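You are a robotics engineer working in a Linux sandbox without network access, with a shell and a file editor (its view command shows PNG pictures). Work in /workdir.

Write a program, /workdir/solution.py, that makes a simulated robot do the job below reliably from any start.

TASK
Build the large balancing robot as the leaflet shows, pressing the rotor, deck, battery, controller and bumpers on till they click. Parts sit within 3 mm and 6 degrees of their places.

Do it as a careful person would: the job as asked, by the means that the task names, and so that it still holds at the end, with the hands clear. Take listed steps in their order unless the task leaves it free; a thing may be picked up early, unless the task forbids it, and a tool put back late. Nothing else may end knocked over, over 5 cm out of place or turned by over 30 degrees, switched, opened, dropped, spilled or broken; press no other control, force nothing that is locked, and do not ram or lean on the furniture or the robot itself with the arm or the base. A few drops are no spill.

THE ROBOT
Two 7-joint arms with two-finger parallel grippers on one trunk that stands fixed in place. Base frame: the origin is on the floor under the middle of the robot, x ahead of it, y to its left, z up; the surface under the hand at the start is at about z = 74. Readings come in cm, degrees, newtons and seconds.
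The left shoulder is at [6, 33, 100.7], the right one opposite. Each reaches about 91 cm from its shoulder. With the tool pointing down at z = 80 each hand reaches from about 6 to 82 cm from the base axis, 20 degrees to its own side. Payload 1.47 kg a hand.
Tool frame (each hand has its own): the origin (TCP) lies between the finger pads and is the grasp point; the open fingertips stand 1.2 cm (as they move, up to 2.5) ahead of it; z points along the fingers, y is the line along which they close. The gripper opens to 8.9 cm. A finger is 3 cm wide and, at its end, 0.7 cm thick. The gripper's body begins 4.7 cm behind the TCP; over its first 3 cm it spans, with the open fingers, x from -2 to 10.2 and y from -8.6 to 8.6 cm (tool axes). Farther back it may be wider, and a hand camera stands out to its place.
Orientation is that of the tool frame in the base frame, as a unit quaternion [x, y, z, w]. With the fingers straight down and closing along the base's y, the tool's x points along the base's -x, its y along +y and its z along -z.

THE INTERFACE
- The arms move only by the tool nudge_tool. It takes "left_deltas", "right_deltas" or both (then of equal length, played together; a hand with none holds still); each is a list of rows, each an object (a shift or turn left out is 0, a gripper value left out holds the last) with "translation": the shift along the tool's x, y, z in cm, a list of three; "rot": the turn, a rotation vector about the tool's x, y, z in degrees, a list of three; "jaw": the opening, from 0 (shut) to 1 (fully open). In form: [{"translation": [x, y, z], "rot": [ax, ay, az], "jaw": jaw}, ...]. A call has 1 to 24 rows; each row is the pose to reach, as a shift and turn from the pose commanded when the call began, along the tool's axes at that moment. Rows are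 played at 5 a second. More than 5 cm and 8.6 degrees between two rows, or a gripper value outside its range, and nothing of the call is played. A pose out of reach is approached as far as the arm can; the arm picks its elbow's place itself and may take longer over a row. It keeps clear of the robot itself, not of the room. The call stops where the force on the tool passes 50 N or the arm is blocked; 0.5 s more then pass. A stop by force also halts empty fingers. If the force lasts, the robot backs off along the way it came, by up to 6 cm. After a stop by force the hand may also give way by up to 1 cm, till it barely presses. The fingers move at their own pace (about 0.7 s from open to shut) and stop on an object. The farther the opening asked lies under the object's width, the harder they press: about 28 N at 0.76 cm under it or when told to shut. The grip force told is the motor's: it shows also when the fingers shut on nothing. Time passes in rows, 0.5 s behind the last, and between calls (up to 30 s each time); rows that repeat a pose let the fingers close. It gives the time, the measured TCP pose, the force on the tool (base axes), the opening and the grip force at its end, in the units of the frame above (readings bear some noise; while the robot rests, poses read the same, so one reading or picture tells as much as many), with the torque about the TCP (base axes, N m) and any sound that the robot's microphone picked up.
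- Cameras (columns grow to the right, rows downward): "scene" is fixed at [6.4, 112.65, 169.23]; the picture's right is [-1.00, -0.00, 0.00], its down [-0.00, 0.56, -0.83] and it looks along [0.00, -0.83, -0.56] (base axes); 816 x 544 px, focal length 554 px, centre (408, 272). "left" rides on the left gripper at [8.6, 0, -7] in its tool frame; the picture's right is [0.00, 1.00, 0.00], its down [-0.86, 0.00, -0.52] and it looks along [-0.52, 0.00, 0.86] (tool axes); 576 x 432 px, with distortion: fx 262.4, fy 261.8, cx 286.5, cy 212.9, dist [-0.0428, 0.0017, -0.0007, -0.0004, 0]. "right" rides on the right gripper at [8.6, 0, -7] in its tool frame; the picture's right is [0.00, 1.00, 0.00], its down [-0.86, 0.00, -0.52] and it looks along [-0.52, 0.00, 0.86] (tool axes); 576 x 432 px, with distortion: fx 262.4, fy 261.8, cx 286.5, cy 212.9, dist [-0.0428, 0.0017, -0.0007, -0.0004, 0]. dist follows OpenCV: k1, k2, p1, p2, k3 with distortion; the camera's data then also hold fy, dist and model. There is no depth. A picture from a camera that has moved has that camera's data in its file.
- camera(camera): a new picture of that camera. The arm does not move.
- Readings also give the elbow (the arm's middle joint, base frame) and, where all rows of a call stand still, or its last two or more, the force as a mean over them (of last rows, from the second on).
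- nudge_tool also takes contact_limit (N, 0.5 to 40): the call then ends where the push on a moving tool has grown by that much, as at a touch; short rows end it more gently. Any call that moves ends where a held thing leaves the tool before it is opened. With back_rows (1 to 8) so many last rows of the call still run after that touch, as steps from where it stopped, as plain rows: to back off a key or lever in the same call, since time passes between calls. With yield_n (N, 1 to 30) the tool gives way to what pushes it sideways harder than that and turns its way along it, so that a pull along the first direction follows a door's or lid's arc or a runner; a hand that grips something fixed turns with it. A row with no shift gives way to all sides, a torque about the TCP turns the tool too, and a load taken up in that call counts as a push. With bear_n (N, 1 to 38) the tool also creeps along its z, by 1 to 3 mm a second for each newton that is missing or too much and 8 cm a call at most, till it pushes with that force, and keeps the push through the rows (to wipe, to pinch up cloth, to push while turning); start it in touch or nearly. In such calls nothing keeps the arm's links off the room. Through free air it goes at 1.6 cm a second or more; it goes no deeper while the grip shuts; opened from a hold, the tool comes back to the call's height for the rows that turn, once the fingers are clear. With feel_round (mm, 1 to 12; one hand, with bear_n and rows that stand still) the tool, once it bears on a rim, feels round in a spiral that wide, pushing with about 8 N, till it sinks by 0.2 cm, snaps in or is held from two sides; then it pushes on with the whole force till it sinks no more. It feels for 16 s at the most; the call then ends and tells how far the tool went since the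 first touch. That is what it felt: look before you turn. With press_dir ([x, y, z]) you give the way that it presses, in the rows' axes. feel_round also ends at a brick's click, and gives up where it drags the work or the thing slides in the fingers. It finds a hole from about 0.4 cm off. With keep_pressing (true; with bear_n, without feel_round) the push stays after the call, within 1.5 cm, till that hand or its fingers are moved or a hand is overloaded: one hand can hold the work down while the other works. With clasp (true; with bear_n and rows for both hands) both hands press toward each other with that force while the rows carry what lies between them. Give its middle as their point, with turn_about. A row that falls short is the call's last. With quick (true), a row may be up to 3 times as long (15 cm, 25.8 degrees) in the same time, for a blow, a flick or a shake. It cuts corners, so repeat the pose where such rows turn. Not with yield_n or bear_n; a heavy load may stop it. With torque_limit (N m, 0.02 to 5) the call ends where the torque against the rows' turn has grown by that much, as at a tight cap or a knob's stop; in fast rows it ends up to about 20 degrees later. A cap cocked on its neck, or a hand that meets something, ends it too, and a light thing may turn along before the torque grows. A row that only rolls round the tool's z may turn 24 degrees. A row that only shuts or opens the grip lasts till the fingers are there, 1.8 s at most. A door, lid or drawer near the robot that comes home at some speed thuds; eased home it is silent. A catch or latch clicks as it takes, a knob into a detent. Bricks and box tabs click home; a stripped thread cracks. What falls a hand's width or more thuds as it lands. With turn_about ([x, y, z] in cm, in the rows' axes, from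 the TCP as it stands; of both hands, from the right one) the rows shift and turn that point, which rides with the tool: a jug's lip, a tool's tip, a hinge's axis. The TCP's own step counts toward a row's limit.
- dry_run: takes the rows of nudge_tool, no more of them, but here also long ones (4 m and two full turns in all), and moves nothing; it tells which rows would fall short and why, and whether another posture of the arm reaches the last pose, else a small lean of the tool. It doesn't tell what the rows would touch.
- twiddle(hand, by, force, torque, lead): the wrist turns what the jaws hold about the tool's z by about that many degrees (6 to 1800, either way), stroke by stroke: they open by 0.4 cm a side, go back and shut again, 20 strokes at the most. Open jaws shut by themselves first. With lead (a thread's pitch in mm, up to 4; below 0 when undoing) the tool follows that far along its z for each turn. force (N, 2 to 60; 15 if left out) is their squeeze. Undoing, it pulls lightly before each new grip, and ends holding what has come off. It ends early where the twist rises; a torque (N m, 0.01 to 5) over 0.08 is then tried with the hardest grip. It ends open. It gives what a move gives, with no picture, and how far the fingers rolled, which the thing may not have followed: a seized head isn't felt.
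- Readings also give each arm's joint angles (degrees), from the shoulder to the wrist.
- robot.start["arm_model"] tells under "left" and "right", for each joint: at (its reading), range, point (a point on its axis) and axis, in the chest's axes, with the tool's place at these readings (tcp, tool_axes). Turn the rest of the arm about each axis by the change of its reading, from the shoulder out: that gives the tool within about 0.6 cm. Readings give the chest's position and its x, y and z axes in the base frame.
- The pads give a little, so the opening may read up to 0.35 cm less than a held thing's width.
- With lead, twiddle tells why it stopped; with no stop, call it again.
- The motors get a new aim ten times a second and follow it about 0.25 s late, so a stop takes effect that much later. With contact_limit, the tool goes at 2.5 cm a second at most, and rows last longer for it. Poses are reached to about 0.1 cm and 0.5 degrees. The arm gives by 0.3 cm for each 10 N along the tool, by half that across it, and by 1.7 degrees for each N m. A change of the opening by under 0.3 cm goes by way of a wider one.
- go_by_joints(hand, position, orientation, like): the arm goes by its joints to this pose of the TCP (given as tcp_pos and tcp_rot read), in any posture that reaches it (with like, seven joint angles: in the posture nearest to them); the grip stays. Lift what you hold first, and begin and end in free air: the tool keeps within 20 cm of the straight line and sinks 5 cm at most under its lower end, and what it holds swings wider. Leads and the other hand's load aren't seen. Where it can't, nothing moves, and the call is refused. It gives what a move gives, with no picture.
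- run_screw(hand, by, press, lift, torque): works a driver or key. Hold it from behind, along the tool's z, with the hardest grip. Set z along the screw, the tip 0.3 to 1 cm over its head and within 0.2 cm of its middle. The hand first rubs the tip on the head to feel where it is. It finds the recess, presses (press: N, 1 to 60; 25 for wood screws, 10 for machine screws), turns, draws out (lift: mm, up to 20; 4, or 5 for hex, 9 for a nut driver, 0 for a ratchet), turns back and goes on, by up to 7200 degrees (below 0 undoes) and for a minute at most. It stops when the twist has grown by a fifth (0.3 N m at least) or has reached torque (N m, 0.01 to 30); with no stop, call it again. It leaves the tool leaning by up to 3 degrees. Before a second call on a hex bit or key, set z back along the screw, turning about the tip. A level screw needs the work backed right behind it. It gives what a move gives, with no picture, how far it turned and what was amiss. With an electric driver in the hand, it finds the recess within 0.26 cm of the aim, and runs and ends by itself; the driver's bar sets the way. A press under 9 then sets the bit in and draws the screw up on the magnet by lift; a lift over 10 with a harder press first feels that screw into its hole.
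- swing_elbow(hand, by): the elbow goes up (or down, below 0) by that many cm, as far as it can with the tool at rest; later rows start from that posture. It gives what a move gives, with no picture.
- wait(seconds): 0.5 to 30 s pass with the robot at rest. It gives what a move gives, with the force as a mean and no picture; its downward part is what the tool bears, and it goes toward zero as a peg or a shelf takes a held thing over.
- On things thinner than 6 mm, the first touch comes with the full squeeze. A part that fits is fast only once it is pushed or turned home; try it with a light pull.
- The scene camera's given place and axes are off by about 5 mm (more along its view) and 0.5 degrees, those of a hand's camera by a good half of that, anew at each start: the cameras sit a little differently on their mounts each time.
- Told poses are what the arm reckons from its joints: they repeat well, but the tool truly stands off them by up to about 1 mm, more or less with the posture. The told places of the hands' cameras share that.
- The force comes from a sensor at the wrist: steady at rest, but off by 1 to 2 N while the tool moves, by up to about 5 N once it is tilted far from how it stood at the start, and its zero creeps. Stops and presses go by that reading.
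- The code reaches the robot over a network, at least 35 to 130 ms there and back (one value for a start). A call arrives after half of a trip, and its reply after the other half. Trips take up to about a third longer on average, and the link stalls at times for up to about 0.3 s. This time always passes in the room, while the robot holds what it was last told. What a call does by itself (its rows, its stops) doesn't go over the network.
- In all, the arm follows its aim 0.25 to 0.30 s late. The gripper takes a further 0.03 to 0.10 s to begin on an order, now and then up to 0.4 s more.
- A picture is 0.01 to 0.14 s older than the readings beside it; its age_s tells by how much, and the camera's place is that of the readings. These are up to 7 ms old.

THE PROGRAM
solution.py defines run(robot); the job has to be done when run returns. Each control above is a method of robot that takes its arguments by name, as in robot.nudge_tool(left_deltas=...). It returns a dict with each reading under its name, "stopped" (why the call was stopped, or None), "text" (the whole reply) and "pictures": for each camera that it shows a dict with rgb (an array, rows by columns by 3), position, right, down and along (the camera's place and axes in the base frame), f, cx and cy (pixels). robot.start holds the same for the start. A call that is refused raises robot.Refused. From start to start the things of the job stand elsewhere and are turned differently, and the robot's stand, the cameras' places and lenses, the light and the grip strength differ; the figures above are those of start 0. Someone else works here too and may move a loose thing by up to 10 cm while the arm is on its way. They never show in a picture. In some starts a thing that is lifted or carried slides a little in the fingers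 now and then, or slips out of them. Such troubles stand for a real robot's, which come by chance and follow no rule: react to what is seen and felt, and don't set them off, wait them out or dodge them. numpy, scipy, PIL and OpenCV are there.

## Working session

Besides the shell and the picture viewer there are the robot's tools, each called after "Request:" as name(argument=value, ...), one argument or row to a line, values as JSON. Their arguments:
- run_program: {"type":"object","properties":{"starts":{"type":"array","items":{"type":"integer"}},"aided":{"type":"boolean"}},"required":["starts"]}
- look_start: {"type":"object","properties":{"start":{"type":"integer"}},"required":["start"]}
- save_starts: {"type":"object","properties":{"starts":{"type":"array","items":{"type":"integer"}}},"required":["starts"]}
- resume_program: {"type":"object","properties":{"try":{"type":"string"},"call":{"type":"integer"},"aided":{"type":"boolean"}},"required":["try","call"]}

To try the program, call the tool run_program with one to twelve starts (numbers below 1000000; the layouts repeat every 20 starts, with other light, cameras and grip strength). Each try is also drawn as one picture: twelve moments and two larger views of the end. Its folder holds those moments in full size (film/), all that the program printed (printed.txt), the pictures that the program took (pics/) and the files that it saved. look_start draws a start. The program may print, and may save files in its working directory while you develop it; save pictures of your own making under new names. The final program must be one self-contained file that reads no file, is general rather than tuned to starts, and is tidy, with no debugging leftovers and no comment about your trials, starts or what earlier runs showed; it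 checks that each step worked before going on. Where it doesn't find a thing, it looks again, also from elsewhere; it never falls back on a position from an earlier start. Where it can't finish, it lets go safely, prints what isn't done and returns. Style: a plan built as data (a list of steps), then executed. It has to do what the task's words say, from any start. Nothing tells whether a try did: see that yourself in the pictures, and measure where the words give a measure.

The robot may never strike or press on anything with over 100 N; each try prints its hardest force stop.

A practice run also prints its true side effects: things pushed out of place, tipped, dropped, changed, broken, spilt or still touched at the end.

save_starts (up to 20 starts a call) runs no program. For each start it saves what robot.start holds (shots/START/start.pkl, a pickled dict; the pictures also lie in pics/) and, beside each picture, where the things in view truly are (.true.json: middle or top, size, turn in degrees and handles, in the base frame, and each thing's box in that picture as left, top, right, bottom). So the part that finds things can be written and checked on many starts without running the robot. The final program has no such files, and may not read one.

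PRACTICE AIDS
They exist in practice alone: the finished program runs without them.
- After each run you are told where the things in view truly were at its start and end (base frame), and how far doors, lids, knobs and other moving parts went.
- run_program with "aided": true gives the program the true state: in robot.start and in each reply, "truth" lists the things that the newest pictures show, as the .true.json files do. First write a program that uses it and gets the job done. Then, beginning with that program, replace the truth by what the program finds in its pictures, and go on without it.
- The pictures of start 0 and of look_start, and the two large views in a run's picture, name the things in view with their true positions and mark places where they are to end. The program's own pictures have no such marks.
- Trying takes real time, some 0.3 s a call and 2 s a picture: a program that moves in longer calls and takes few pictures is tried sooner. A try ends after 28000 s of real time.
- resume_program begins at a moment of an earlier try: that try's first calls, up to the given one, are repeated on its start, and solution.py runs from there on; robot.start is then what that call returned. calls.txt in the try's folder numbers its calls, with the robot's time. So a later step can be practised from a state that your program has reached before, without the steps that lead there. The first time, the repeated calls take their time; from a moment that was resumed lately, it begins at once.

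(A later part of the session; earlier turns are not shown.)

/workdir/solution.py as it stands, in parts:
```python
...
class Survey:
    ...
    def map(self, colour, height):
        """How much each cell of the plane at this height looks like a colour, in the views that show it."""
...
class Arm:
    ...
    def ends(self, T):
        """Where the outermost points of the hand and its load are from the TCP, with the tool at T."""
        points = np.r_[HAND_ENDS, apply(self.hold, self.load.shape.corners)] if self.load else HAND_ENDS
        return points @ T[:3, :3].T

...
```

Request:
run_program(
  starts=[403,408,410,412,415,416,418,419,400,413,405,409],
  aided=false,
)

```text
start 403: the program ran to its end; ended at 996 s after 493 calls; force stops 0; side effects: none; picture: runs/037_start403/film.png
truly, at the start (base frame, cm): cube floor plate middle [63.1, 0.9, 81.5], turned -100.0 degrees; slotted post middle [53.1, 15.3, 81.4], turned -88.0 degrees; slotted post middle [57.7, 15.4, 81.4], turned -88.0 degrees; slotted post middle [62.3, 15.6, 81.4], turned -88.0 degrees; slotted post middle [66.9, 15.8, 81.4], turned -88.0 degrees; plain face middle [48.9, 30.7, 81.2], turned -62.0 degrees; plain face middle [53.9, 33.3, 81.2], turned -62.0 degrees; blue drive face middle [58.1, 35.5, 81.2], turned -62.0 degrees; blue drive face middle [63.1, 38.2, 81.2], turned -62.0 degrees; cube top plate middle [59.4, -19.9, 74.9], turned 136.0 degrees; brass rotor middle [44.7, 5.5, 74.7], turned 19.0 degrees; orange deck middle [62.6, -51.6, 74.8], turned -123.0 degrees; black battery middle [37.3, -38.2, 77.2], turned 19.0 degrees; green controller middle [41.5, -29.6, 75.0], turned -156.0 degrees; round bumper middle [42.1, -3.4, 74.7], turned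 93.0 degrees; round bumper middle [53.6, -39.8, 74.7], turned 18.0 degrees
truly, at the end (base frame, cm): cube floor plate middle [51.2, 3.7, 81.5], turned -99.0 degrees; slotted post middle [43.8, -1.7, 81.6], turned 170.0 degrees; slotted post middle [56.6, -3.8, 81.6], turned -100.0 degrees; slotted post middle [58.7, 9.0, 81.6], turned 173.0 degrees; slotted post middle [45.9, 11.1, 81.6], turned 172.0 degrees; plain face middle [44.9, 4.7, 81.6], turned -99.0 degrees; plain face middle [52.3, 10.0, 81.6], turned -10.0 degrees; blue drive face middle [50.3, -2.1, 81.6], turned 171.0 degrees; blue drive face middle [57.0, 2.7, 81.6], turned -99.0 degrees; cube top plate middle [51.2, 3.7, 88.6], turned 171.0 degrees; brass rotor middle [51.2, 3.6, 77.4], turned -7.0 degrees; orange deck middle [51.3, 3.6, 79.6], turned -99.0 degrees; black battery middle [53.2, 3.3, 82.5], turned 81.0 degrees; green controller middle [49.3, 4.0, 80.4], turned -99.0 degrees; round bumper middle [43.8, -1.7, 88.9], turned 64.0 degrees; round bumper middle [58.7, 9.0, 88.9], turned 86.0 degrees
The balancing robot is built.

start 408: the program ran to its end; ended at 1046 s after 499 calls; force stops 0; side effects: none; picture: runs/037_start408/film.png
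truly, at the start (base frame, cm): cube floor plate middle [58.5, 7.2, 81.5], turned 4.0 degrees; slotted post middle [50.4, 21.1, 81.4], turned -78.0 degrees; slotted post middle [54.9, 22.0, 81.4], turned -78.0 degrees; slotted post middle [59.4, 23.0, 81.4], turned -78.0 degrees; slotted post middle [63.9, 24.0, 81.4], turned -78.0 degrees; plain face middle [38.3, 38.7, 81.2], turned -90.0 degrees; plain face middle [43.9, 38.6, 81.2], turned -90.0 degrees; blue drive face middle [48.7, 38.6, 81.2], turned -90.0 degrees; blue drive face middle [54.3, 38.6, 81.2], turned -90.0 degrees; cube top plate middle [54.0, -17.1, 74.9], turned -93.0 degrees; brass rotor middle [36.6, -9.8, 74.7], turned -95.0 degrees; orange deck middle [36.4, -21.6, 74.8], turned -83.0 degrees; black battery middle [35.1, -31.4, 77.2], turned 44.0 degrees; green controller middle [35.5, 10.9, 75.0], turned -96.0 degrees; round bumper middle [45.9, 6.2, 74.7], turned 43.0 degrees; round bumper middle [58.8, -44.6, 74.7], turned 3.0 degrees
truly, at the end (base frame, cm): cube floor plate middle [54.3, 10.2, 81.5], turned 3.0 degrees; slotted post middle [60.5, 17.0, 81.6], turned -86.0 degrees; slotted post middle [47.5, 16.3, 81.6], turned -175.0 degrees; slotted post middle [61.2, 4.1, 81.6], turned -177.0 degrees; slotted post middle [48.2, 3.3, 81.6], turned -86.0 degrees; plain face middle [54.8, 3.7, 81.6], turned -177.0 degrees; plain face middle [47.9, 9.8, 81.6], turned 93.0 degrees; blue drive face middle [60.2, 10.5, 81.6], turned -87.0 degrees; blue drive face middle [54.0, 16.0, 81.6], turned 3.0 degrees; cube top plate middle [54.3, 10.2, 88.6], turned -87.0 degrees; brass rotor middle [54.3, 10.1, 77.4], turned -89.0 degrees; orange deck middle [54.3, 10.2, 79.6], turned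 3.0 degrees; black battery middle [54.2, 12.2, 82.5], turned 4.0 degrees; green controller middle [54.4, 8.3, 80.4], turned 4.0 degrees; round bumper middle [48.2, 3.3, 88.9], turned 46.0 degrees; round bumper middle [61.2, 4.1, 88.9], turned 175.0 degrees
Setback: the fingers missed the bumper.
The balancing robot is built.

start 410: the program ran to its end; ended at 1015 s after 494 calls; force stops 0; side effects: none; picture: runs/037_start410/film.png
truly, at the start (base frame, cm): cube floor plate middle [44.3, 16.9, 81.5], turned -81.0 degrees; slotted post middle [31.1, 35.8, 81.4], turned -90.0 degrees; slotted post middle [35.7, 35.8, 81.4], turned -90.0 degrees; slotted post middle [40.3, 35.7, 81.4], turned -90.0 degrees; slotted post middle [44.9, 35.7, 81.4], turned -90.0 degrees; plain face middle [34.7, 51.2, 81.2], turned -100.0 degrees; plain face middle [40.2, 50.2, 81.2], turned -100.0 degrees; blue drive face middle [44.9, 49.3, 81.2], turned -100.0 degrees; blue drive face middle [50.4, 48.3, 81.2], turned -100.0 degrees; cube top plate middle [47.1, -4.9, 74.9], turned 57.0 degrees; brass rotor middle [26.5, 1.8, 74.7], turned 15.0 degrees; orange deck middle [27.7, -14.7, 74.8], turned -81.0 degrees; black battery middle [49.6, -19.4, 77.2], turned 122.0 degrees; green controller middle [25.3, -33.2, 75.0], turned 148.0 degrees; round bumper middle [44.0, -25.9, 74.7], turned 153.0 degrees; round bumper middle [50.8, -34.3, 74.7], turned 176.0 degrees
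truly, at the end (base frame, cm): cube floor plate middle [44.2, 16.8, 81.5], turned -81.0 degrees; slotted post middle [49.6, 24.2, 81.6], turned -172.0 degrees; slotted post middle [36.8, 22.2, 81.6], turned -171.0 degrees; slotted post middle [51.6, 11.4, 81.6], turned -171.0 degrees; slotted post middle [38.8, 9.3, 81.6], turned -171.0 degrees; plain face middle [37.8, 15.8, 81.6], turned 99.0 degrees; plain face middle [43.1, 23.2, 81.6], turned -171.0 degrees; blue drive face middle [49.9, 17.7, 81.6], turned -81.0 degrees; blue drive face middle [45.2, 11.1, 81.6], turned -171.0 degrees; cube top plate middle [44.2, 16.8, 88.6], turned 99.0 degrees; brass rotor middle [44.2, 16.8, 77.4], turned 77.0 degrees; orange deck middle [44.3, 16.8, 79.6], turned -81.0 degrees; black battery middle [46.2, 17.1, 82.5], turned -81.0 degrees; green controller middle [42.3, 16.5, 80.4], turned -81.0 degrees; round bumper middle [49.6, 24.2, 88.9], turned 97.0 degrees; round bumper middle [38.8, 9.4, 88.9], turned -164.0 degrees
Setback: the top is not where it was.
The balancing robot is built.

start 412: the program ran to its end; ended at 1110 s after 543 calls; force stops 0; side effects: none; picture: runs/037_start412/film.png
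truly, at the start (base frame, cm): cube floor plate middle [63.3, 5.6, 81.5], turned -43.0 degrees; slotted post middle [51.6, 24.6, 81.4], turned -102.0 degrees; slotted post middle [56.1, 23.6, 81.4], turned -102.0 degrees; slotted post middle [60.6, 22.7, 81.4], turned -102.0 degrees; slotted post middle [65.1, 21.8, 81.4], turned -102.0 degrees; plain face middle [50.2, 37.2, 81.2], turned -82.0 degrees; plain face middle [55.7, 38.1, 81.2], turned -82.0 degrees; blue drive face middle [60.5, 38.8, 81.2], turned -82.0 degrees; blue drive face middle [66.0, 39.6, 81.2], turned -82.0 degrees; cube top plate middle [67.4, -15.2, 74.9], turned -98.0 degrees; brass rotor middle [52.2, -13.0, 74.7], turned 45.0 degrees; orange deck middle [53.3, -28.7, 74.8], turned -6.0 degrees; black battery middle [43.0, -5.4, 77.2], turned -58.0 degrees; green controller middle [65.0, -35.2, 75.0], turned 134.0 degrees; round bumper middle [45.2, -44.6, 74.7], turned -64.0 degrees; round bumper middle [46.3, -32.9, 74.7], turned 3.0 degrees
truly, at the end (base frame, cm): cube floor plate middle [54.2, 8.6, 81.5], turned -43.0 degrees; slotted post middle [54.6, -0.6, 81.6], turned -132.0 degrees; slotted post middle [63.4, 9.1, 81.6], turned 137.0 degrees; slotted post middle [53.8, 17.8, 81.6], turned -43.0 degrees; slotted post middle [45.0, 8.2, 81.6], turned -132.0 degrees; plain face middle [49.9, 3.8, 81.6], turned -42.0 degrees; plain face middle [49.4, 13.0, 81.6], turned 48.0 degrees; blue drive face middle [58.2, 12.9, 81.6], turned -42.0 degrees; blue drive face middle [58.5, 4.7, 81.6], turned -132.0 degrees; cube top plate middle [54.2, 8.6, 88.6], turned -42.0 degrees; brass rotor middle [54.2, 8.6, 77.4], turned -19.0 degrees; orange deck middle [54.2, 8.7, 79.6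], turned -43.0 degrees; black battery middle [55.6, 10.0, 82.6], turned -42.0 degrees; round bumper middle [54.6, -0.6, 88.9], turned -11.0 degrees; round bumper middle [45.0, 8.2, 88.9], turned 12.0 degrees; round bumper middle [63.4, 9.0, 88.9], turned 101.0 degrees
Setback: the fingers missed the rotor.
The balancing robot is built.

start 415: the program ran to its end; ended at 965 s after 467 calls; force stops 0; side effects: none; picture: runs/037_start415/film.png
truly, at the start (base frame, cm): cube floor plate middle [49.2, 11.1, 81.5], turned -104.0 degrees; slotted post middle [51.2, 25.1, 81.4], turned -84.0 degrees; slotted post middle [55.8, 25.6, 81.4], turned -84.0 degrees; slotted post middle [60.4, 26.1, 81.4], turned -84.0 degrees; slotted post middle [64.9, 26.6, 81.4], turned -84.0 degrees; plain face middle [53.6, 40.9, 81.2], turned -81.0 degrees; plain face middle [59.1, 41.8, 81.2], turned -81.0 degrees; blue drive face middle [63.9, 42.6, 81.2], turned -81.0 degrees; blue drive face middle [69.4, 43.5, 81.2], turned -81.0 degrees; cube top plate middle [59.0, -10.7, 74.9], turned 14.0 degrees; brass rotor middle [33.1, 3.4, 74.7], turned -39.0 degrees; orange deck middle [39.7, -19.2, 74.8], turned 82.0 degrees; black battery middle [64.9, -25.4, 77.2], turned 16.0 degrees; green controller middle [43.5, -30.1, 75.0], turned -96.0 degrees; round bumper middle [45.4, -5.6, 74.7], turned -58.0 degrees; round bumper middle [38.6, -30.0, 74.7], turned 117.0 degrees
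truly, at the end (base frame, cm): cube floor plate middle [49.3, 11.3, 81.5], turned -105.0 degrees; slotted post middle [57.3, 15.9, 81.6], turned -104.0 degrees; slotted post middle [53.9, 3.3, 81.6], turned 164.0 degrees; slotted post middle [41.3, 6.7, 81.6], turned 165.0 degrees; plain face middle [51.0, 17.5, 81.6], turned 165.0 degrees; plain face middle [43.0, 12.9, 81.6], turned 75.0 degrees; blue drive face middle [47.8, 5.6, 81.6], turned 165.0 degrees; blue drive face middle [54.9, 9.7, 81.6], turned -105.0 degrees; cube top plate middle [49.3, 11.3, 88.6], turned -15.0 degrees; brass rotor middle [49.3, 11.3, 77.4], turned 73.0 degrees; orange deck middle [49.3, 11.3, 79.6], turned -105.0 degrees; black battery middle [51.2, 10.8, 82.5], turned 75.0 degrees; green controller middle [47.4, 11.8, 80.4], turned -105.0 degrees; round bumper middle [57.2, 15.9, 88.9], turned 14.0 degrees; round bumper middle [53.9, 3.3, 88.9], turned 178.0 degrees; round bumper middle [44.7, 19.2, 88.9], turned -66.0 degrees
The balancing robot is built.

start 416: the program ran to its end; ended at 1010 s after 503 calls; force stops 0; side effects: none; picture: runs/037_start416/film.png
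truly, at the start (base frame, cm): cube floor plate middle [36.5, 9.7, 81.5], turned 1.0 degrees; slotted post middle [43.3, 24.7, 81.4], turned -80.0 degrees; slotted post middle [47.8, 25.5, 81.4], turned -80.0 degrees; slotted post middle [52.4, 26.3, 81.4], turned -80.0 degrees; slotted post middle [56.9, 27.1, 81.4], turned -80.0 degrees; plain face middle [28.2, 38.5, 81.2], turned -89.0 degrees; plain face middle [33.8, 38.6, 81.2], turned -89.0 degrees; blue drive face middle [38.6, 38.6, 81.2], turned -89.0 degrees; blue drive face middle [44.2, 38.7, 81.2], turned -89.0 degrees; cube top plate middle [45.9, -18.8, 74.9], turned -180.0 degrees; brass rotor middle [52.9, 13.4, 74.7], turned 68.0 degrees; orange deck middle [31.6, -11.1, 74.8], turned 95.0 degrees; black battery middle [27.7, -32.9, 77.2], turned -58.0 degrees; green controller middle [32.3, -25.5, 75.0], turned 82.0 degrees; round bumper middle [41.7, -31.5, 74.7], turned 10.0 degrees; round bumper middle [36.9, -34.3, 74.7], turned 3.0 degrees
truly, at the end (base frame, cm): cube floor plate middle [36.4, 9.7, 81.5], turned 1.0 degrees; slotted post middle [30.1, 3.1, 81.6], turned 1.0 degrees; slotted post middle [43.1, 3.3, 81.6], turned -92.0 degrees; slotted post middle [29.9, 16.1, 81.6], turned -89.0 degrees; slotted post middle [42.9, 16.4, 81.6], turned -89.0 degrees; plain face middle [36.6, 3.3, 81.6], turned -179.0 degrees; plain face middle [30.0, 9.7, 81.6], turned 91.0 degrees; blue drive face middle [36.4, 15.6, 81.6], turned 1.0 degrees; blue drive face middle [42.3, 9.9, 81.6], turned -89.0 degrees; cube top plate middle [36.5, 9.8, 88.6], turned -179.0 degrees; brass rotor middle [36.4, 9.8, 77.4], turned 97.0 degrees; orange deck middle [36.4, 9.8, 79.6], turned 1.0 degrees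; black battery middle [36.4, 11.7, 82.5], turned 1.0 degrees; green controller middle [36.5, 7.8, 80.4], turned 0.0 degrees; round bumper middle [30.0, 3.1, 88.9], turned 41.0 degrees; round bumper middle [29.8, 16.1, 88.9], turned 77.0 degrees
Setback: the deck left the fingers.
The balancing robot is built.

start 418: the program ran to its end; ended at 924 s after 449 calls; force stops 0; side effects: none; picture: runs/037_start418/film.png
truly, at the start (base frame, cm): cube floor plate middle [46.3, 17.7, 81.5], turned 83.0 degrees; slotted post middle [50.2, 32.9, 81.4], turned -99.0 degrees; slotted post middle [54.8, 32.2, 81.4], turned -99.0 degrees; slotted post middle [59.3, 31.4, 81.4], turned -99.0 degrees; slotted post middle [63.8, 30.7, 81.4], turned -99.0 degrees; plain face middle [39.3, 45.8, 81.2], turned -76.0 degrees; plain face middle [44.7, 47.2, 81.2], turned -76.0 degrees; blue drive face middle [49.4, 48.4, 81.2], turned -76.0 degrees; blue drive face middle [54.8, 49.7, 81.2], turned -76.0 degrees; cube top plate middle [68.8, -31.9, 74.9], turned 41.0 degrees; brass rotor middle [52.6, -6.9, 74.7], turned 162.0 degrees; orange deck middle [37.0, -1.9, 74.8], turned -113.0 degrees; black battery middle [52.9, -22.7, 77.2], turned 110.0 degrees; green controller middle [39.6, -26.1, 75.0], turned 92.0 degrees; round bumper middle [64.3, 5.8, 74.7], turned 73.0 degrees; round bumper middle [41.3, -32.4, 74.7], turned -56.0 degrees
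truly, at the end (base frame, cm): cube floor plate middle [46.3, 17.7, 81.5], turned 83.0 degrees; slotted post middle [40.6, 24.9, 81.6], turned 172.0 degrees; slotted post middle [52.0, 10.4, 81.6], turned 173.0 degrees; slotted post middle [39.1, 12.0, 81.6], turned 173.0 degrees; plain face middle [45.5, 11.2, 81.6], turned 173.0 degrees; plain face middle [52.8, 16.9, 81.6], turned 83.0 degrees; blue drive face middle [40.5, 18.3, 81.6], turned 83.0 degrees; blue drive face middle [47.1, 23.5, 81.6], turned -7.0 degrees; cube top plate middle [46.3, 17.7, 88.6], turned 83.0 degrees; brass rotor middle [46.3, 17.7, 77.4], turned -165.0 degrees; orange deck middle [46.3, 17.7, 79.6], turned 83.0 degrees; black battery middle [44.3, 17.9, 82.5], turned -98.0 degrees; green controller middle [48.2, 17.5, 80.4], turned 83.0 degrees; round bumper middle [40.7, 24.9, 88.9], turned 133.0 degrees; round bumper middle [39.1, 12.0, 88.9], turned -124.0 degrees; slotted holder middle [47.4, 47.8, 75.7], turned -76.0 degrees
Setback: the controller is not where it was.
The balancing robot is built.

start 419: the program ran to its end; ended at 1192 s after 560 calls; force stops 0; side effects: none; picture: runs/037_start419/film.png
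truly, at the start (base frame, cm): cube floor plate middle [59.3, 22.5, 81.5], turned 6.0 degrees; slotted post middle [47.9, 36.3, 81.4], turned -92.0 degrees; slotted post middle [52.5, 36.2, 81.4], turned -92.0 degrees; slotted post middle [57.1, 36.0, 81.4], turned -92.0 degrees; slotted post middle [61.7, 35.8, 81.4], turned -92.0 degrees; plain face middle [45.4, 56.4, 81.2], turned -123.0 degrees; plain face middle [50.1, 53.4, 81.2], turned -123.0 degrees; blue drive face middle [54.2, 50.8, 81.2], turned -123.0 degrees; blue drive face middle [58.9, 47.8, 81.2], turned -123.0 degrees; cube top plate middle [64.8, 1.2, 74.9], turned -43.0 degrees; brass rotor middle [45.1, 24.3, 74.7], turned 8.0 degrees; orange deck middle [45.8, -30.3, 74.8], turned 10.0 degrees; black battery middle [38.6, 6.0, 77.2], turned 165.0 degrees; green controller middle [57.2, -15.6, 75.0], turned 108.0 degrees; round bumper middle [51.6, -16.8, 74.7], turned 171.0 degrees; round bumper middle [67.3, -21.3, 74.7], turned 81.0 degrees
truly, at the end (base frame, cm): cube floor plate middle [59.2, 22.5, 81.5], turned 6.0 degrees; slotted post middle [66.4, 16.8, 81.6], turned -175.0 degrees; slotted post middle [65.0, 29.7, 81.6], turned -83.0 degrees; slotted post middle [53.5, 15.3, 81.6], turned -84.0 degrees; slotted post middle [52.1, 28.3, 81.6], turned -83.0 degrees; plain face middle [60.0, 16.0, 81.6], turned -173.0 degrees; plain face middle [52.8, 21.8, 81.6], turned 96.0 degrees; blue drive face middle [65.0, 23.1, 81.6], turned -84.0 degrees; blue drive face middle [58.6, 28.3, 81.6], turned 6.0 degrees; cube top plate middle [59.2, 22.5, 88.6], turned 7.0 degrees; brass rotor middle [59.3, 22.5, 77.4], turned 12.0 degrees; orange deck middle [59.2, 22.5, 79.6], turned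 6.0 degrees; black battery middle [59.0, 24.5, 82.5], turned -173.0 degrees; round bumper middle [65.0, 29.7, 88.9], turned -150.0 degrees; round bumper middle [66.4, 16.7, 88.9], turned -112.0 degrees; slotted holder middle [52.5, 51.8, 75.7], turned -123.0 degrees
Setback: the deck is not where it was.
Setback: the top left the fingers.
The balancing robot is built.

start 400: the program ran to its end; ended at 1170 s after 534 calls; force stops 0; side effects: none; picture: runs/037_start400/film.png
truly, at the start (base frame, cm): cube floor plate middle [53.2, 5.8, 81.5], turned -97.0 degrees; slotted post middle [43.0, 18.3, 81.4], turned -90.0 degrees; slotted post middle [47.6, 18.3, 81.4], turned -90.0 degrees; slotted post middle [52.2, 18.3, 81.4], turned -90.0 degrees; slotted post middle [56.8, 18.3, 81.4], turned -90.0 degrees; plain face middle [39.2, 33.2, 81.2], turned -65.0 degrees; plain face middle [44.2, 35.6, 81.2], turned -65.0 degrees; blue drive face middle [48.6, 37.6, 81.2], turned -65.0 degrees; blue drive face middle [53.7, 39.9, 81.2], turned -65.0 degrees; cube top plate middle [51.8, -17.3, 74.9], turned -178.0 degrees; brass rotor middle [35.2, -8.0, 74.7], turned 114.0 degrees; orange deck middle [30.6, -22.0, 74.8], turned -85.0 degrees; black battery middle [52.5, -41.7, 77.2], turned -174.0 degrees; green controller middle [34.7, -30.5, 75.0], turned -156.0 degrees; round bumper middle [42.4, -29.0, 74.7], turned 125.0 degrees; round bumper middle [67.6, -30.2, 74.7], turned 163.0 degrees
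truly, at the end (base frame, cm): cube floor plate middle [53.2, 5.8, 81.5], turned -97.0 degrees; slotted post middle [60.5, 11.5, 81.6], turned 174.0 degrees; slotted post middle [58.9, -1.4, 81.6], turned 78.0 degrees; slotted post middle [47.5, 13.0, 81.6], turned 173.0 degrees; slotted post middle [46.0, 0.1, 81.6], turned 176.0 degrees; plain face middle [46.7, 6.6, 81.6], turned -97.0 degrees; plain face middle [54.0, 12.2, 81.6], turned -7.0 degrees; blue drive face middle [59.1, 5.2, 81.6], turned -97.0 degrees; blue drive face middle [52.6, 0.1, 81.6], turned 174.0 degrees; cube top plate middle [53.2, 5.8, 88.6], turned -97.0 degrees; brass rotor middle [53.2, 5.8, 77.4], turned -125.0 degrees; orange deck middle [53.3, 5.8, 79.6], turned -97.0 degrees; black battery middle [55.2, 5.6, 82.5], turned -97.0 degrees; green controller middle [51.3, 6.1, 80.4], turned -97.0 degrees; round bumper middle [58.9, -1.4, 88.9], turned 178.0 degrees; round bumper middle [60.4, 11.5, 88.9], turned 40.0 degrees
Setback: the rotor is not where it was.
Setback: the top left the fingers.
The balancing robot is built.

start 413: the program ran to its end; ended at 1147 s after 531 calls; force stops 0; side effects: none; picture: runs/037_start413/film.png
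truly, at the start (base frame, cm): cube floor plate middle [45.3, 2.2, 81.5], turned 180.0 degrees; slotted post middle [31.5, 16.5, 81.4], turned -97.0 degrees; slotted post middle [36.1, 15.9, 81.4], turned -97.0 degrees; slotted post middle [40.6, 15.3, 81.4], turned -97.0 degrees; slotted post middle [45.2, 14.7, 81.4], turned -97.0 degrees; plain face middle [26.8, 28.6, 81.2], turned -88.0 degrees; plain face middle [32.4, 28.8, 81.2], turned -88.0 degrees; blue drive face middle [37.3, 28.9, 81.2], turned -88.0 degrees; blue drive face middle [42.9, 29.1, 81.2], turned -88.0 degrees; cube top plate middle [44.9, -23.8, 74.9], turned -25.0 degrees; brass rotor middle [26.3, -21.1, 74.7], turned -85.0 degrees; orange deck middle [28.2, -32.5, 74.8], turned 105.0 degrees; black battery middle [51.8, -45.2, 77.2], turned 98.0 degrees; green controller middle [27.8, -1.2, 75.0], turned -149.0 degrees; round bumper middle [39.8, -11.3, 74.7], turned 94.0 degrees; round bumper middle [37.5, -43.4, 74.7], turned 89.0 degrees
truly, at the end (base frame, cm): cube floor plate middle [45.3, 2.2, 81.5], turned 179.0 degrees; slotted post middle [38.9, 8.7, 81.6], turned -91.0 degrees; slotted post middle [38.8, -4.3, 81.6], turned -91.0 degrees; slotted post middle [51.8, -4.4, 81.6], turned 0.0 degrees; slotted post middle [51.9, 8.6, 81.6], turned -92.0 degrees; plain face middle [45.4, 8.6, 81.6], turned 0.0 degrees; plain face middle [51.8, 2.1, 81.6], turned -90.0 degrees; blue drive face middle [45.3, -3.7, 81.6], turned 180.0 degrees; blue drive face middle [39.5, 2.1, 81.6], turned 89.0 degrees; cube top plate middle [45.3, 2.1, 88.6], turned -1.0 degrees; brass rotor middle [45.3, 2.1, 77.4], turned -159.0 degrees; orange deck middle [45.3, 2.1, 79.6], turned 179.0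 degrees; black battery middle [45.3, 0.2, 82.5], turned 179.0 degrees; green controller middle [45.4, 4.1, 80.4], turned 179.0 degrees; round bumper middle [51.9, 8.6, 88.9], turned 167.0 degrees; round bumper middle [38.8, -4.3, 88.9], turned 142.0 degrees
Setback: the top is not where it was.
Setback: the bumper may not stand upright.
The balancing robot is built.

start 405: the program ran to its end; ended at 916 s after 457 calls; force stops 0; side effects: none; picture: runs/037_start405/film.png
truly, at the start (base frame, cm): cube floor plate middle [46.5, 6.4, 81.5], turned -78.0 degrees; slotted post middle [32.1, 22.3, 81.4], turned -94.0 degrees; slotted post middle [36.7, 22.0, 81.4], turned -94.0 degrees; slotted post middle [41.3, 21.7, 81.4], turned -94.0 degrees; slotted post middle [45.9, 21.4, 81.4], turned -94.0 degrees; plain face middle [40.3, 33.6, 81.2], turned -68.0 degrees; plain face middle [45.5, 35.7, 81.2], turned -68.0 degrees; blue drive face middle [50.0, 37.5, 81.2], turned -68.0 degrees; blue drive face middle [55.2, 39.5, 81.2], turned -68.0 degrees; cube top plate middle [46.4, -20.6, 74.9], turned 169.0 degrees; brass rotor middle [32.1, -8.4, 74.7], turned -83.0 degrees; orange deck middle [33.5, -43.0, 74.8], turned 110.0 degrees; black battery middle [32.2, 9.5, 77.2], turned 54.0 degrees; green controller middle [58.9, -25.3, 75.0], turned -21.0 degrees; round bumper middle [27.4, -25.0, 74.7], turned -128.0 degrees; round bumper middle [67.0, -39.0, 74.7], turned 175.0 degrees
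truly, at the end (base frame, cm): cube floor plate middle [46.6, 6.3, 81.5], turned -78.0 degrees; slotted post middle [54.3, 1.4, 81.6], turned -171.0 degrees; slotted post middle [51.5, 14.0, 81.6], turned -167.0 degrees; slotted post middle [38.8, 11.3, 81.6], turned -165.0 degrees; slotted post middle [41.6, -1.4, 81.6], turned -167.0 degrees; plain face middle [40.3, 4.9, 81.6], turned -78.0 degrees; plain face middle [45.2, 12.7, 81.6], turned 12.0 degrees; blue drive face middle [52.3, 7.5, 81.6], turned -77.0 degrees; blue drive face middle [47.7, 0.7, 81.6], turned -168.0 degrees; cube top plate middle [46.6, 6.3, 88.6], turned -168.0 degrees; brass rotor middle [46.5, 6.3, 77.4], turned -144.0 degrees; orange deck middle [46.6, 6.3, 79.6], turned -77.0 degrees; black battery middle [48.5, 6.7, 82.5], turned 102.0 degrees; green controller middle [44.7, 5.9, 80.4], turned -78.0 degrees; round bumper middle [38.8, 11.2, 88.9], turned -109.0 degrees; round bumper middle [51.5, 14.0, 88.9], turned -133.0 degrees
The balancing robot is built.

start 409: the program ran to its end; ended at 1112 s after 528 calls; force stops 0; side effects: none; picture: runs/037_start409/film.png
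truly, at the start (base frame, cm): cube floor plate middle [42.3, 1.0, 81.5], turned 128.0 degrees; slotted post middle [34.5, 17.6, 81.4], turned -93.0 degrees; slotted post middle [39.1, 17.4, 81.4], turned -93.0 degrees; slotted post middle [43.7, 17.1, 81.4], turned -93.0 degrees; slotted post middle [48.3, 16.9, 81.4], turned -93.0 degrees; plain face middle [39.2, 36.8, 81.2], turned -119.0 degrees; plain face middle [44.1, 34.0, 81.2], turned -119.0 degrees; blue drive face middle [48.3, 31.7, 81.2], turned -119.0 degrees; blue drive face middle [53.2, 29.0, 81.2], turned -119.0 degrees; cube top plate middle [48.0, -21.5, 74.9], turned -87.0 degrees; brass rotor middle [32.8, -19.4, 74.7], turned 138.0 degrees; orange deck middle [59.5, -51.8, 74.8], turned 153.0 degrees; black battery middle [46.3, -36.6, 77.2], turned -41.0 degrees; green controller middle [32.0, -35.4, 75.0], turned 97.0 degrees; round bumper middle [26.7, -47.3, 74.7], turned -104.0 degrees; round bumper middle [44.6, -42.6, 74.7], turned -19.0 degrees
truly, at the end (base frame, cm): cube floor plate middle [42.3, 0.8, 81.5], turned 129.0 degrees; slotted post middle [33.2, 1.9, 81.6], turned -141.0 degrees; slotted post middle [51.5, -0.2, 81.6], turned -141.0 degrees; slotted post middle [43.4, 10.0, 81.6], turned -50.0 degrees; slotted post middle [41.3, -8.3, 81.6], turned -141.0 degrees; plain face middle [47.4, 4.8, 81.6], turned 129.0 degrees; plain face middle [46.4, -4.3, 81.6], turned -142.0 degrees; blue drive face middle [37.8, -2.8, 81.6], turned 129.0 degrees; blue drive face middle [38.7, 5.4, 81.6], turned 38.0 degrees; cube top plate middle [42.3, 0.8, 88.6], turned -51.0 degrees; brass rotor middle [42.3, 0.8, 77.4], turned -120.0 degrees; orange deck middle [42.3, 0.8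, 79.6], turned 129.0 degrees; black battery middle [40.7, -0.4, 82.5], turned 128.0 degrees; green controller middle [43.8, 2.0, 80.4], turned 129.0 degrees; round bumper middle [51.4, -0.2, 88.9], turned -29.0 degrees; round bumper middle [41.3, -8.3, 88.9], turned 29.0 degrees
Setback: the rotor left the fingers.
Setback: the rotor may not stand upright.
The balancing robot is built.
```

```bash
cd /workdir; cmp solution.py final_0620.py && echo same; cat > /tmp/chk.py <<'E'
import numpy as np
# floor ; posts ; plain ; drive ; top ; rotor ; deck ; battery ; controller ; bumpers   (x,y,z,turn)
D={
403:"51.2 3.7 81.5 -99;43.8 -1.7 81.6 170,56.6 -3.8 81.6 -100,58.7 9.0 81.6 173,45.9 11.1 81.6 172;44.9 4.7 81.6 -99,52.3 10.0 81.6 -10;50.3 -2.1 81.6 171,57.0 2.7 81.6 -99;51.2 3.7 88.6 171;51.2 3.6 77.4 0;51.3 3.6 79.6 -99;53.2 3.3 82.5 81;49.3 4.0 80.4 -99;43.8 -1.7 88.9 0,58.7 9.0 88.9 0",
408:"54.3 10.2 81.5 3;60.5 17.0 81.6 -86,47.5 16.3 81.6 -175,61.2 4.1 81.6 -177,48.2 3.3 81.6 -86;54.8 3.7 81.6 -177,47.9 9.8 81.6 93;60.2 10.5 81.6 -87,54.0 16.0 81.6 3;54.3 10.2 88.6 -87;54.3 10.1 77.4 0;54.3 10.2 79.6 3;54.2 12.2 82.5 4;54.4 8.3 80.4 4;48.2 3.3 88.9 0,61.2 4.1 88.9 0",
410:"44.2 16.8 81.5 -81;49.6 24.2 81.6 -172,36.8 22.2 81.6 -171,51.6 11.4 81.6 -171,38.8 9.3 81.6 -171;37.8 15.8 81.6 99,43.1 23.2 81.6 -171;49.9 17.7 81.6 -81,45.2 11.1 81.6 -171;44.2 16.8 88.6 99;44.2 16.8 77.4 0;44.3 16.8 79.6 -81;46.2 17.1 82.5 -81;42.3 16.5 80.4 -81;49.6 24.2 88.9 0,38.8 9.4 88.9 0",
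412:"54.2 8.6 81.5 -43;54.6 -0.6 81.6 -132,63.4 9.1 81.6 137,53.8 17.8 81.6 -43,45.0 8.2 81.6 -132;49.9 3.8 81.6 -42,49.4 13.0 81.6 48;58.2 12.9 81.6 -42,58.5 4.7 81.6 -132;54.2 8.6 88.6 -42;54.2 8.6 77.4 0;54.2 8.7 79.6 -43;55.6 10.0 82.6 -42;;54.6 -0.6 88.9 0,45.0 8.2 88.9 0,63.4 9.0 88.9 0",
415:"49.3 11.3 81.5 -105;57.3 15.9 81.6 -104,53.9 3.3 81.6 164,41.3 6.7 81.6 165;51.0 17.5 81.6 165,43.0 12.9 81.6 75;47.8 5.6 81.6 165,54.9 9.7 81.6 -105;49.3 11.3 88.6 -15;49.3 11.3 77.4 0;49.3 11.3 79.6 -105;51.2 10.8 82.5 75;47.4 11.8 80.4 -105;57.2 15.9 88.9 0,53.9 3.3 88.9 0,44.7 19.2 88.9 0",
416:"36.4 9.7 81.5 1;30.1 3.1 81.6 1,43.1 3.3 81.6 -92,29.9 16.1 81.6 -89,42.9 16.4 81.6 -89;36.6 3.3 81.6 -179,30.0 9.7 81.6 91;36.4 15.6 81.6 1,42.3 9.9 81.6 -89;36.5 9.8 88.6 -179;36.4 9.8 77.4 0;36.4 9.8 79.6 1;36.4 11.7 82.5 1;36.5 7.8 80.4 0;30.0 3.1 88.9 0,29.8 16.1 88.9 0",
418:"46.3 17.7 81.5 83;40.6 24.9 81.6 172,52.0 10.4 81.6 173,39.1 12.0 81.6 173;45.5 11.2 81.6 173,52.8 16.9 81.6 83;40.5 18.3 81.6 83,47.1 23.5 81.6 -7;46.3 17.7 88.6 83;46.3 17.7 77.4 0;46.3 17.7 79.6 83;44.3 17.9 82.5 -98;48.2 17.5 80.4 83;40.7 24.9 88.9 0,39.1 12.0 88.9 0",
419:"59.2 22.5 81.5 6;66.4 16.8 81.6 -175,65.0 29.7 81.6 -83,53.5 15.3 81.6 -84,52.1 28.3 81.6 -83;60.0 16.0 81.6 -173,52.8 21.8 81.6 96;65.0 23.1 81.6 -84,58.6 28.3 81.6 6;59.2 22.5 88.6 7;59.3 22.5 77.4 0;59.2 22.5 79.6 6;59.0 24.5 82.5 -173;;65.0 29.7 88.9 0,66.4 16.7 88.9 0",
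400:"53.2 5.8 81.5 -97;60.5 11.5 81.6 174,58.9 -1.4 81.6 78,47.5 13.0 81.6 173,46.0 0.1 81.6 176;46.7 6.6 81.6 -97,54.0 12.2 81.6 -7;59.1 5.2 81.6 -97,52.6 0.1 81.6 174;53.2 5.8 88.6 -97;53.2 5.8 77.4 0;53.3 5.8 79.6 -97;55.2 5.6 82.5 -97;51.3 6.1 80.4 -97;58.9 -1.4 88.9 0,60.4 11.5 88.9 0",
413:"45.3 2.2 81.5 179;38.9 8.7 81.6 -91,38.8 -4.3 81.6 -91,51.8 -4.4 81.6 0,51.9 8.6 81.6 -92;45.4 8.6 81.6 0,51.8 2.1 81.6 -90;45.3 -3.7 81.6 180,39.5 2.1 81.6 89;45.3 2.1 88.6 -1;45.3 2.1 77.4 0;45.3 2.1 79.6 179;45.3 0.2 82.5 179;45.4 4.1 80.4 179;51.9 8.6 88.9 0,38.8 -4.3 88.9 0",
405:"46.6 6.3 81.5 -78;54.3 1.4 81.6 -171,51.5 14.0 81.6 -167,38.8 11.3 81.6 -165,41.6 -1.4 81.6 -167;40.3 4.9 81.6 -78,45.2 12.7 81.6 12;52.3 7.5 81.6 -77,47.7 0.7 81.6 -168;46.6 6.3 88.6 -168;46.5 6.3 77.4 0;46.6 6.3 79.6 -77;48.5 6.7 82.5 102;44.7 5.9 80.4 -78;38.8 11.2 88.9 0,51.5 14.0 88.9 0",
409:"42.3 0.8 81.5 129;33.2 1.9 81.6 -141,51.5 -0.2 81.6 -141,43.4 10.0 81.6 -50,41.3 -8.3 81.6 -141;47.4 4.8 81.6 129,46.4 -4.3 81.6 -142;37.8 -2.8 81.6 129,38.7 5.4 81.6 38;42.3 0.8 88.6 -51;42.3 0.8 77.4 0;42.3 0.8 79.6 129;40.7 -0.4 82.5 128;43.8 2.0 80.4 129;51.4 -0.2 88.9 0,41.3 -8.3 88.9 0"}
C=[(a,b) for a in(-6.5,6.5) for b in(-6.5,6.5)]
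S=[('post',C,81.6,90),('plain',[(0,-6.5),(-6.5,0)],81.6,90),('drive',[(0,5.83),(5.83,0)],81.6,90),('top',[(0,0)],88.6,90),('rotor',[(0,0)],77.4,0),('deck',[(0,.04)],79.6,360),('battery',[(0,2)],82.5,180),('ctrl',[(0,-1.94)],80.4,360),('bumper',C,88.9,0)]
for s,t in D.items():
    g=[[list(map(float,p.split())) for p in q.split(',') if p] for q in t.split(';')]
    fx,fy,_,a=g[0][0]; c,n=np.cos(np.radians(a)),np.sin(np.radians(a)); wd=(0,'');wa=(0,'')
    for (k,seats,z,m),ps in zip(S,g[1:]):
        for x,y,zz,b in ps:
            u,v=c*(x-fx)+n*(y-fy),-n*(x-fx)+c*(y-fy)
            wd=max(wd,(min(np.linalg.norm([u-p,v-q,zz-z]) for p,q in seats),k))
            if m: wa=max(wa,(abs((b-a+m/2)%m-m/2),k))
    print(s,'worst %.1f mm (%s), %.0f deg (%s)'%(wd[0]*10,wd[1],*wa))
E
python3 /tmp/chk.py
python3 - <<'E'
import cv2,glob,numpy as np
ims=[]
for s in [403,408,410,412,415,416,418,419,400,413,405,409]:
    f=sorted(glob.glob(f'/workdir/runs/037_start{s}/film/*.png'))[-1]; im=cv2.imread(f); print(s,f,im.shape)
    h,w=im.shape[:2]; c=cv2.resize(im[int(.3*h):int(.72*h),int(.06*w):int(.40*w)],(480,400),interpolation=cv2.INTER_CUBIC)
    cv2.putText(c,str(s),(5,22),0,0.8,(0,255,255),2); ims.append(c)
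cv2.imwrite('/tmp/ends.png',np.vstack([np.hstack(ims[i:i+4]) for i in (0,4,8)]))
E
```

```text
same
403 worst 1.5 mm (plain), 2 deg (post)
408 worst 1.6 mm (plain), 2 deg (post)
410 worst 1.1 mm (drive), 1 deg (post)
412 worst 1.8 mm (post), 1 deg (top)
415 worst 1.0 mm (drive), 1 deg (post)
416 worst 1.5 mm (plain), 3 deg (post)
418 worst 1.1 mm (drive), 1 deg (post)
419 worst 1.3 mm (plain), 1 deg (top)
400 worst 1.6 mm (drive), 5 deg (post)
413 worst 2.0 mm (drive), 1 deg (post)
405 worst 1.5 mm (drive), 3 deg (post)
409 worst 1.5 mm (post), 1 deg (post)
403 /workdir/runs/037_start403/film/11_996s.png (400, 640, 3)
408 /workdir/runs/037_start408/film/11_1046s.png (400, 640, 3)
410 /workdir/runs/037_start410/film/11_1015s.png (400, 640, 3)
412 /workdir/runs/037_start412/film/11_1110s.png (400, 640, 3)
415 /workdir/runs/037_start415/film/11_965s.png (400, 640, 3)
416 /workdir/runs/037_start416/film/11_1010s.png (400, 640, 3)
418 /workdir/runs/037_start418/film/11_924s.png (400, 640, 3)
419 /workdir/runs/037_start419/film/11_1192s.png (400, 640, 3)
400 /workdir/runs/037_start400/film/11_1170s.png (400, 640, 3)
413 /workdir/runs/037_start413/film/11_1147s.png (400, 640, 3)
405 /workdir/runs/037_start405/film/11_916s.png (400, 640, 3)
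409 /workdir/runs/037_start409/film/11_1112s.png (400, 640, 3)
```

View /tmp/ends.png

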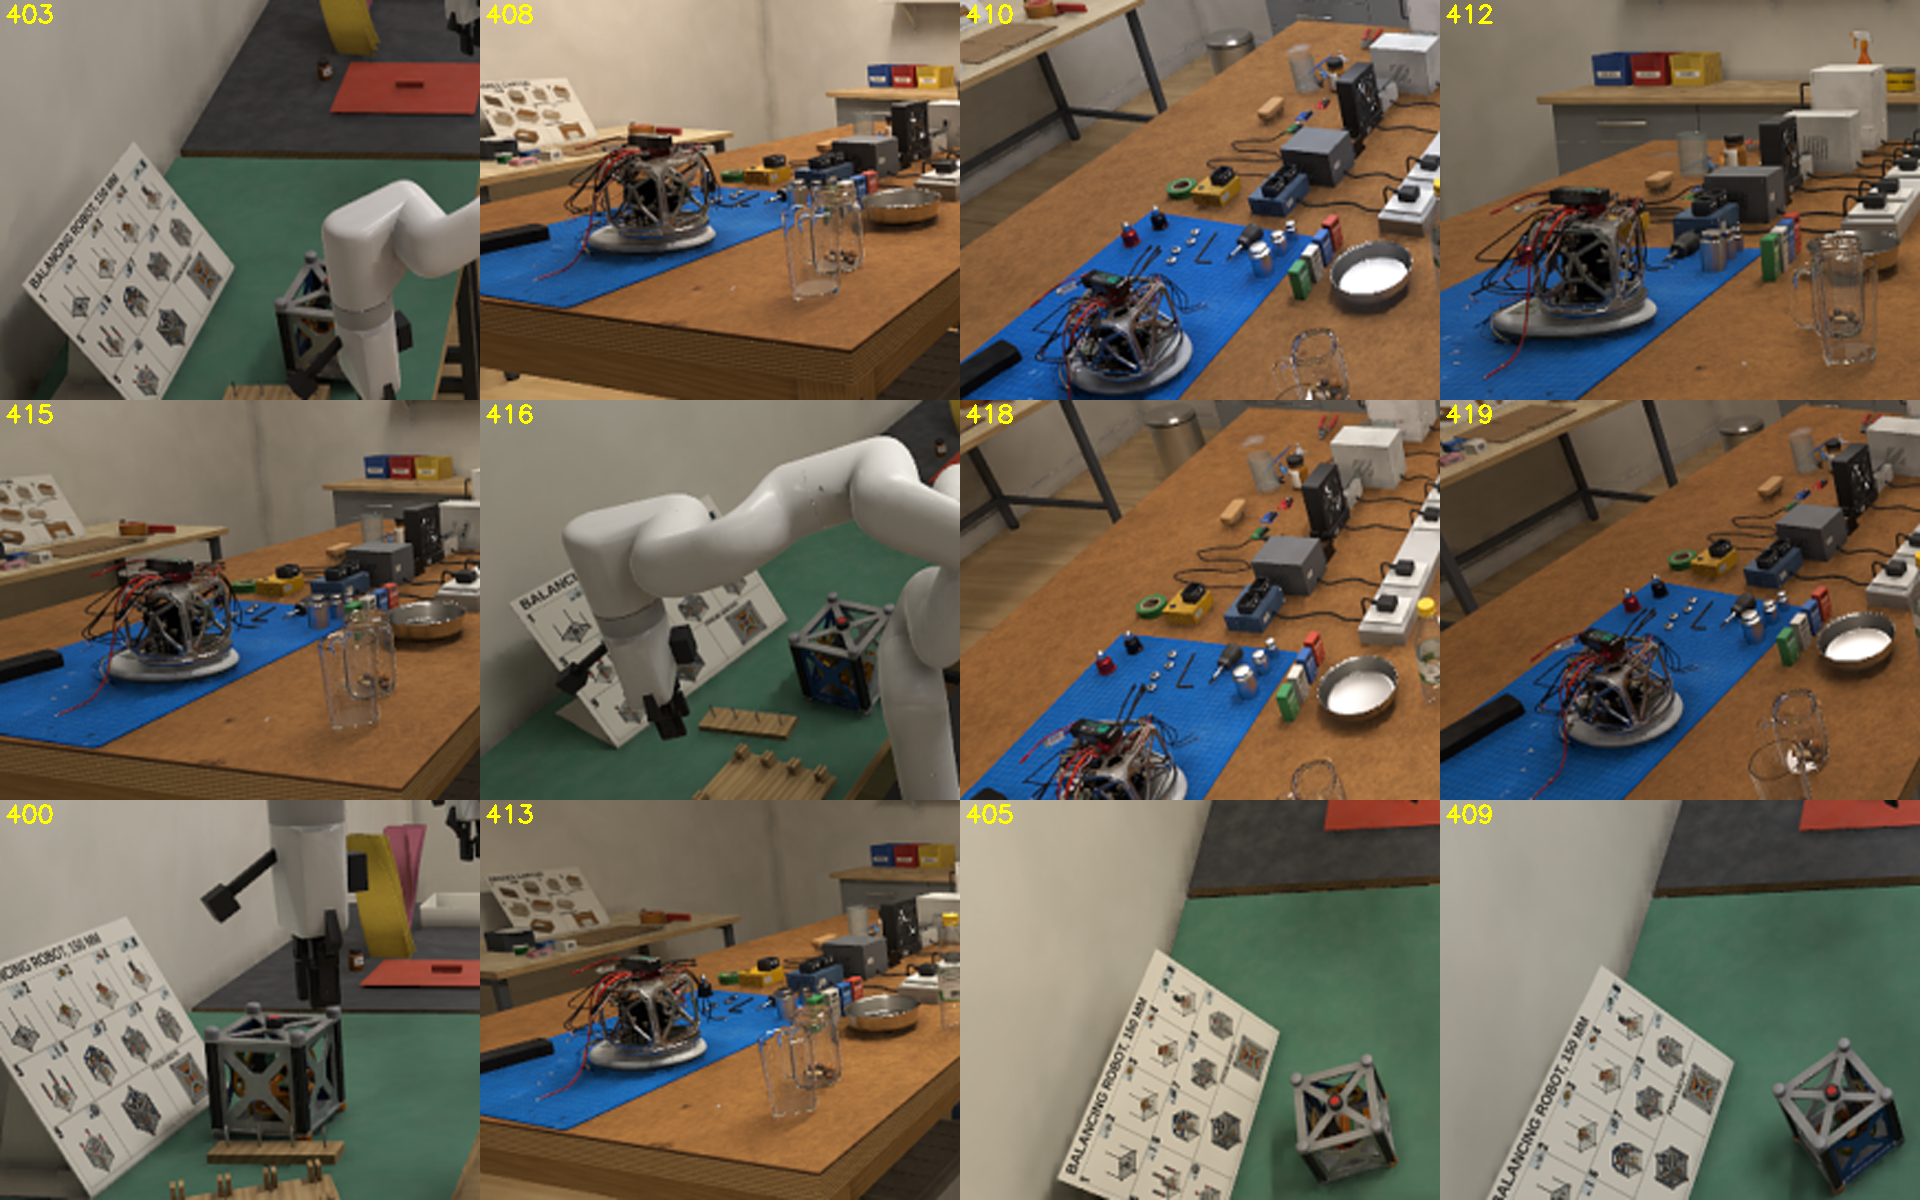

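```bash
cd /workdir; python3 - <<'E'
import cv2,glob,numpy as np
ims=[]
for s in [408,410,412,415,418,419,413,403]:
    im=cv2.imread(sorted(glob.glob(f'/workdir/runs/037_start{s}/film/*.png'))[-1])
    h,w=im.shape[:2]; c=cv2.resize(im[int(.3*h):int(.8*h),int(.58*w):int(.98*w)] if s!=403 else im,(480,380),interpolation=cv2.INTER_CUBIC)
    cv2.putText(c,str(s),(5,22),0,0.8,(0,255,255),2); ims.append(c)
cv2.imwrite('/tmp/ends.png',np.vstack([np.hstack(ims[i:i+4]) for i in (0,4)]))
ims=[]
for s in [403,408,410,412,415,416,418,419,400,413,405,409]:
    f=sorted(glob.glob(f'/workdir/runs/037_start{s}/pics/*.png'))[-2]; c=cv2.resize(cv2.imread(f),(480,360))
    cv2.putText(c,str(s),(5,22),0,0.8,(0,255,255),2); ims.append(c)
cv2.imwrite('/tmp/last.png',np.vstack([np.hstack(ims[i:i+4]) for i in (0,4,8)]))
E
grep -n -i -E "start [0-9]|trial run|debug|TODO|open\(|pickle" solution.py | head; awk 'length>120' solution.py | wc -l; cmp solution.py runs/037_start400/solution.py && echo "solution.py is the tested file"
```

```text
1548:    def to_open(self, part):
1606:            if move := self.choose_for(part, steps) or not (self.holder() or part.base) and self.to_open(part):
0
solution.py is the tested file
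```

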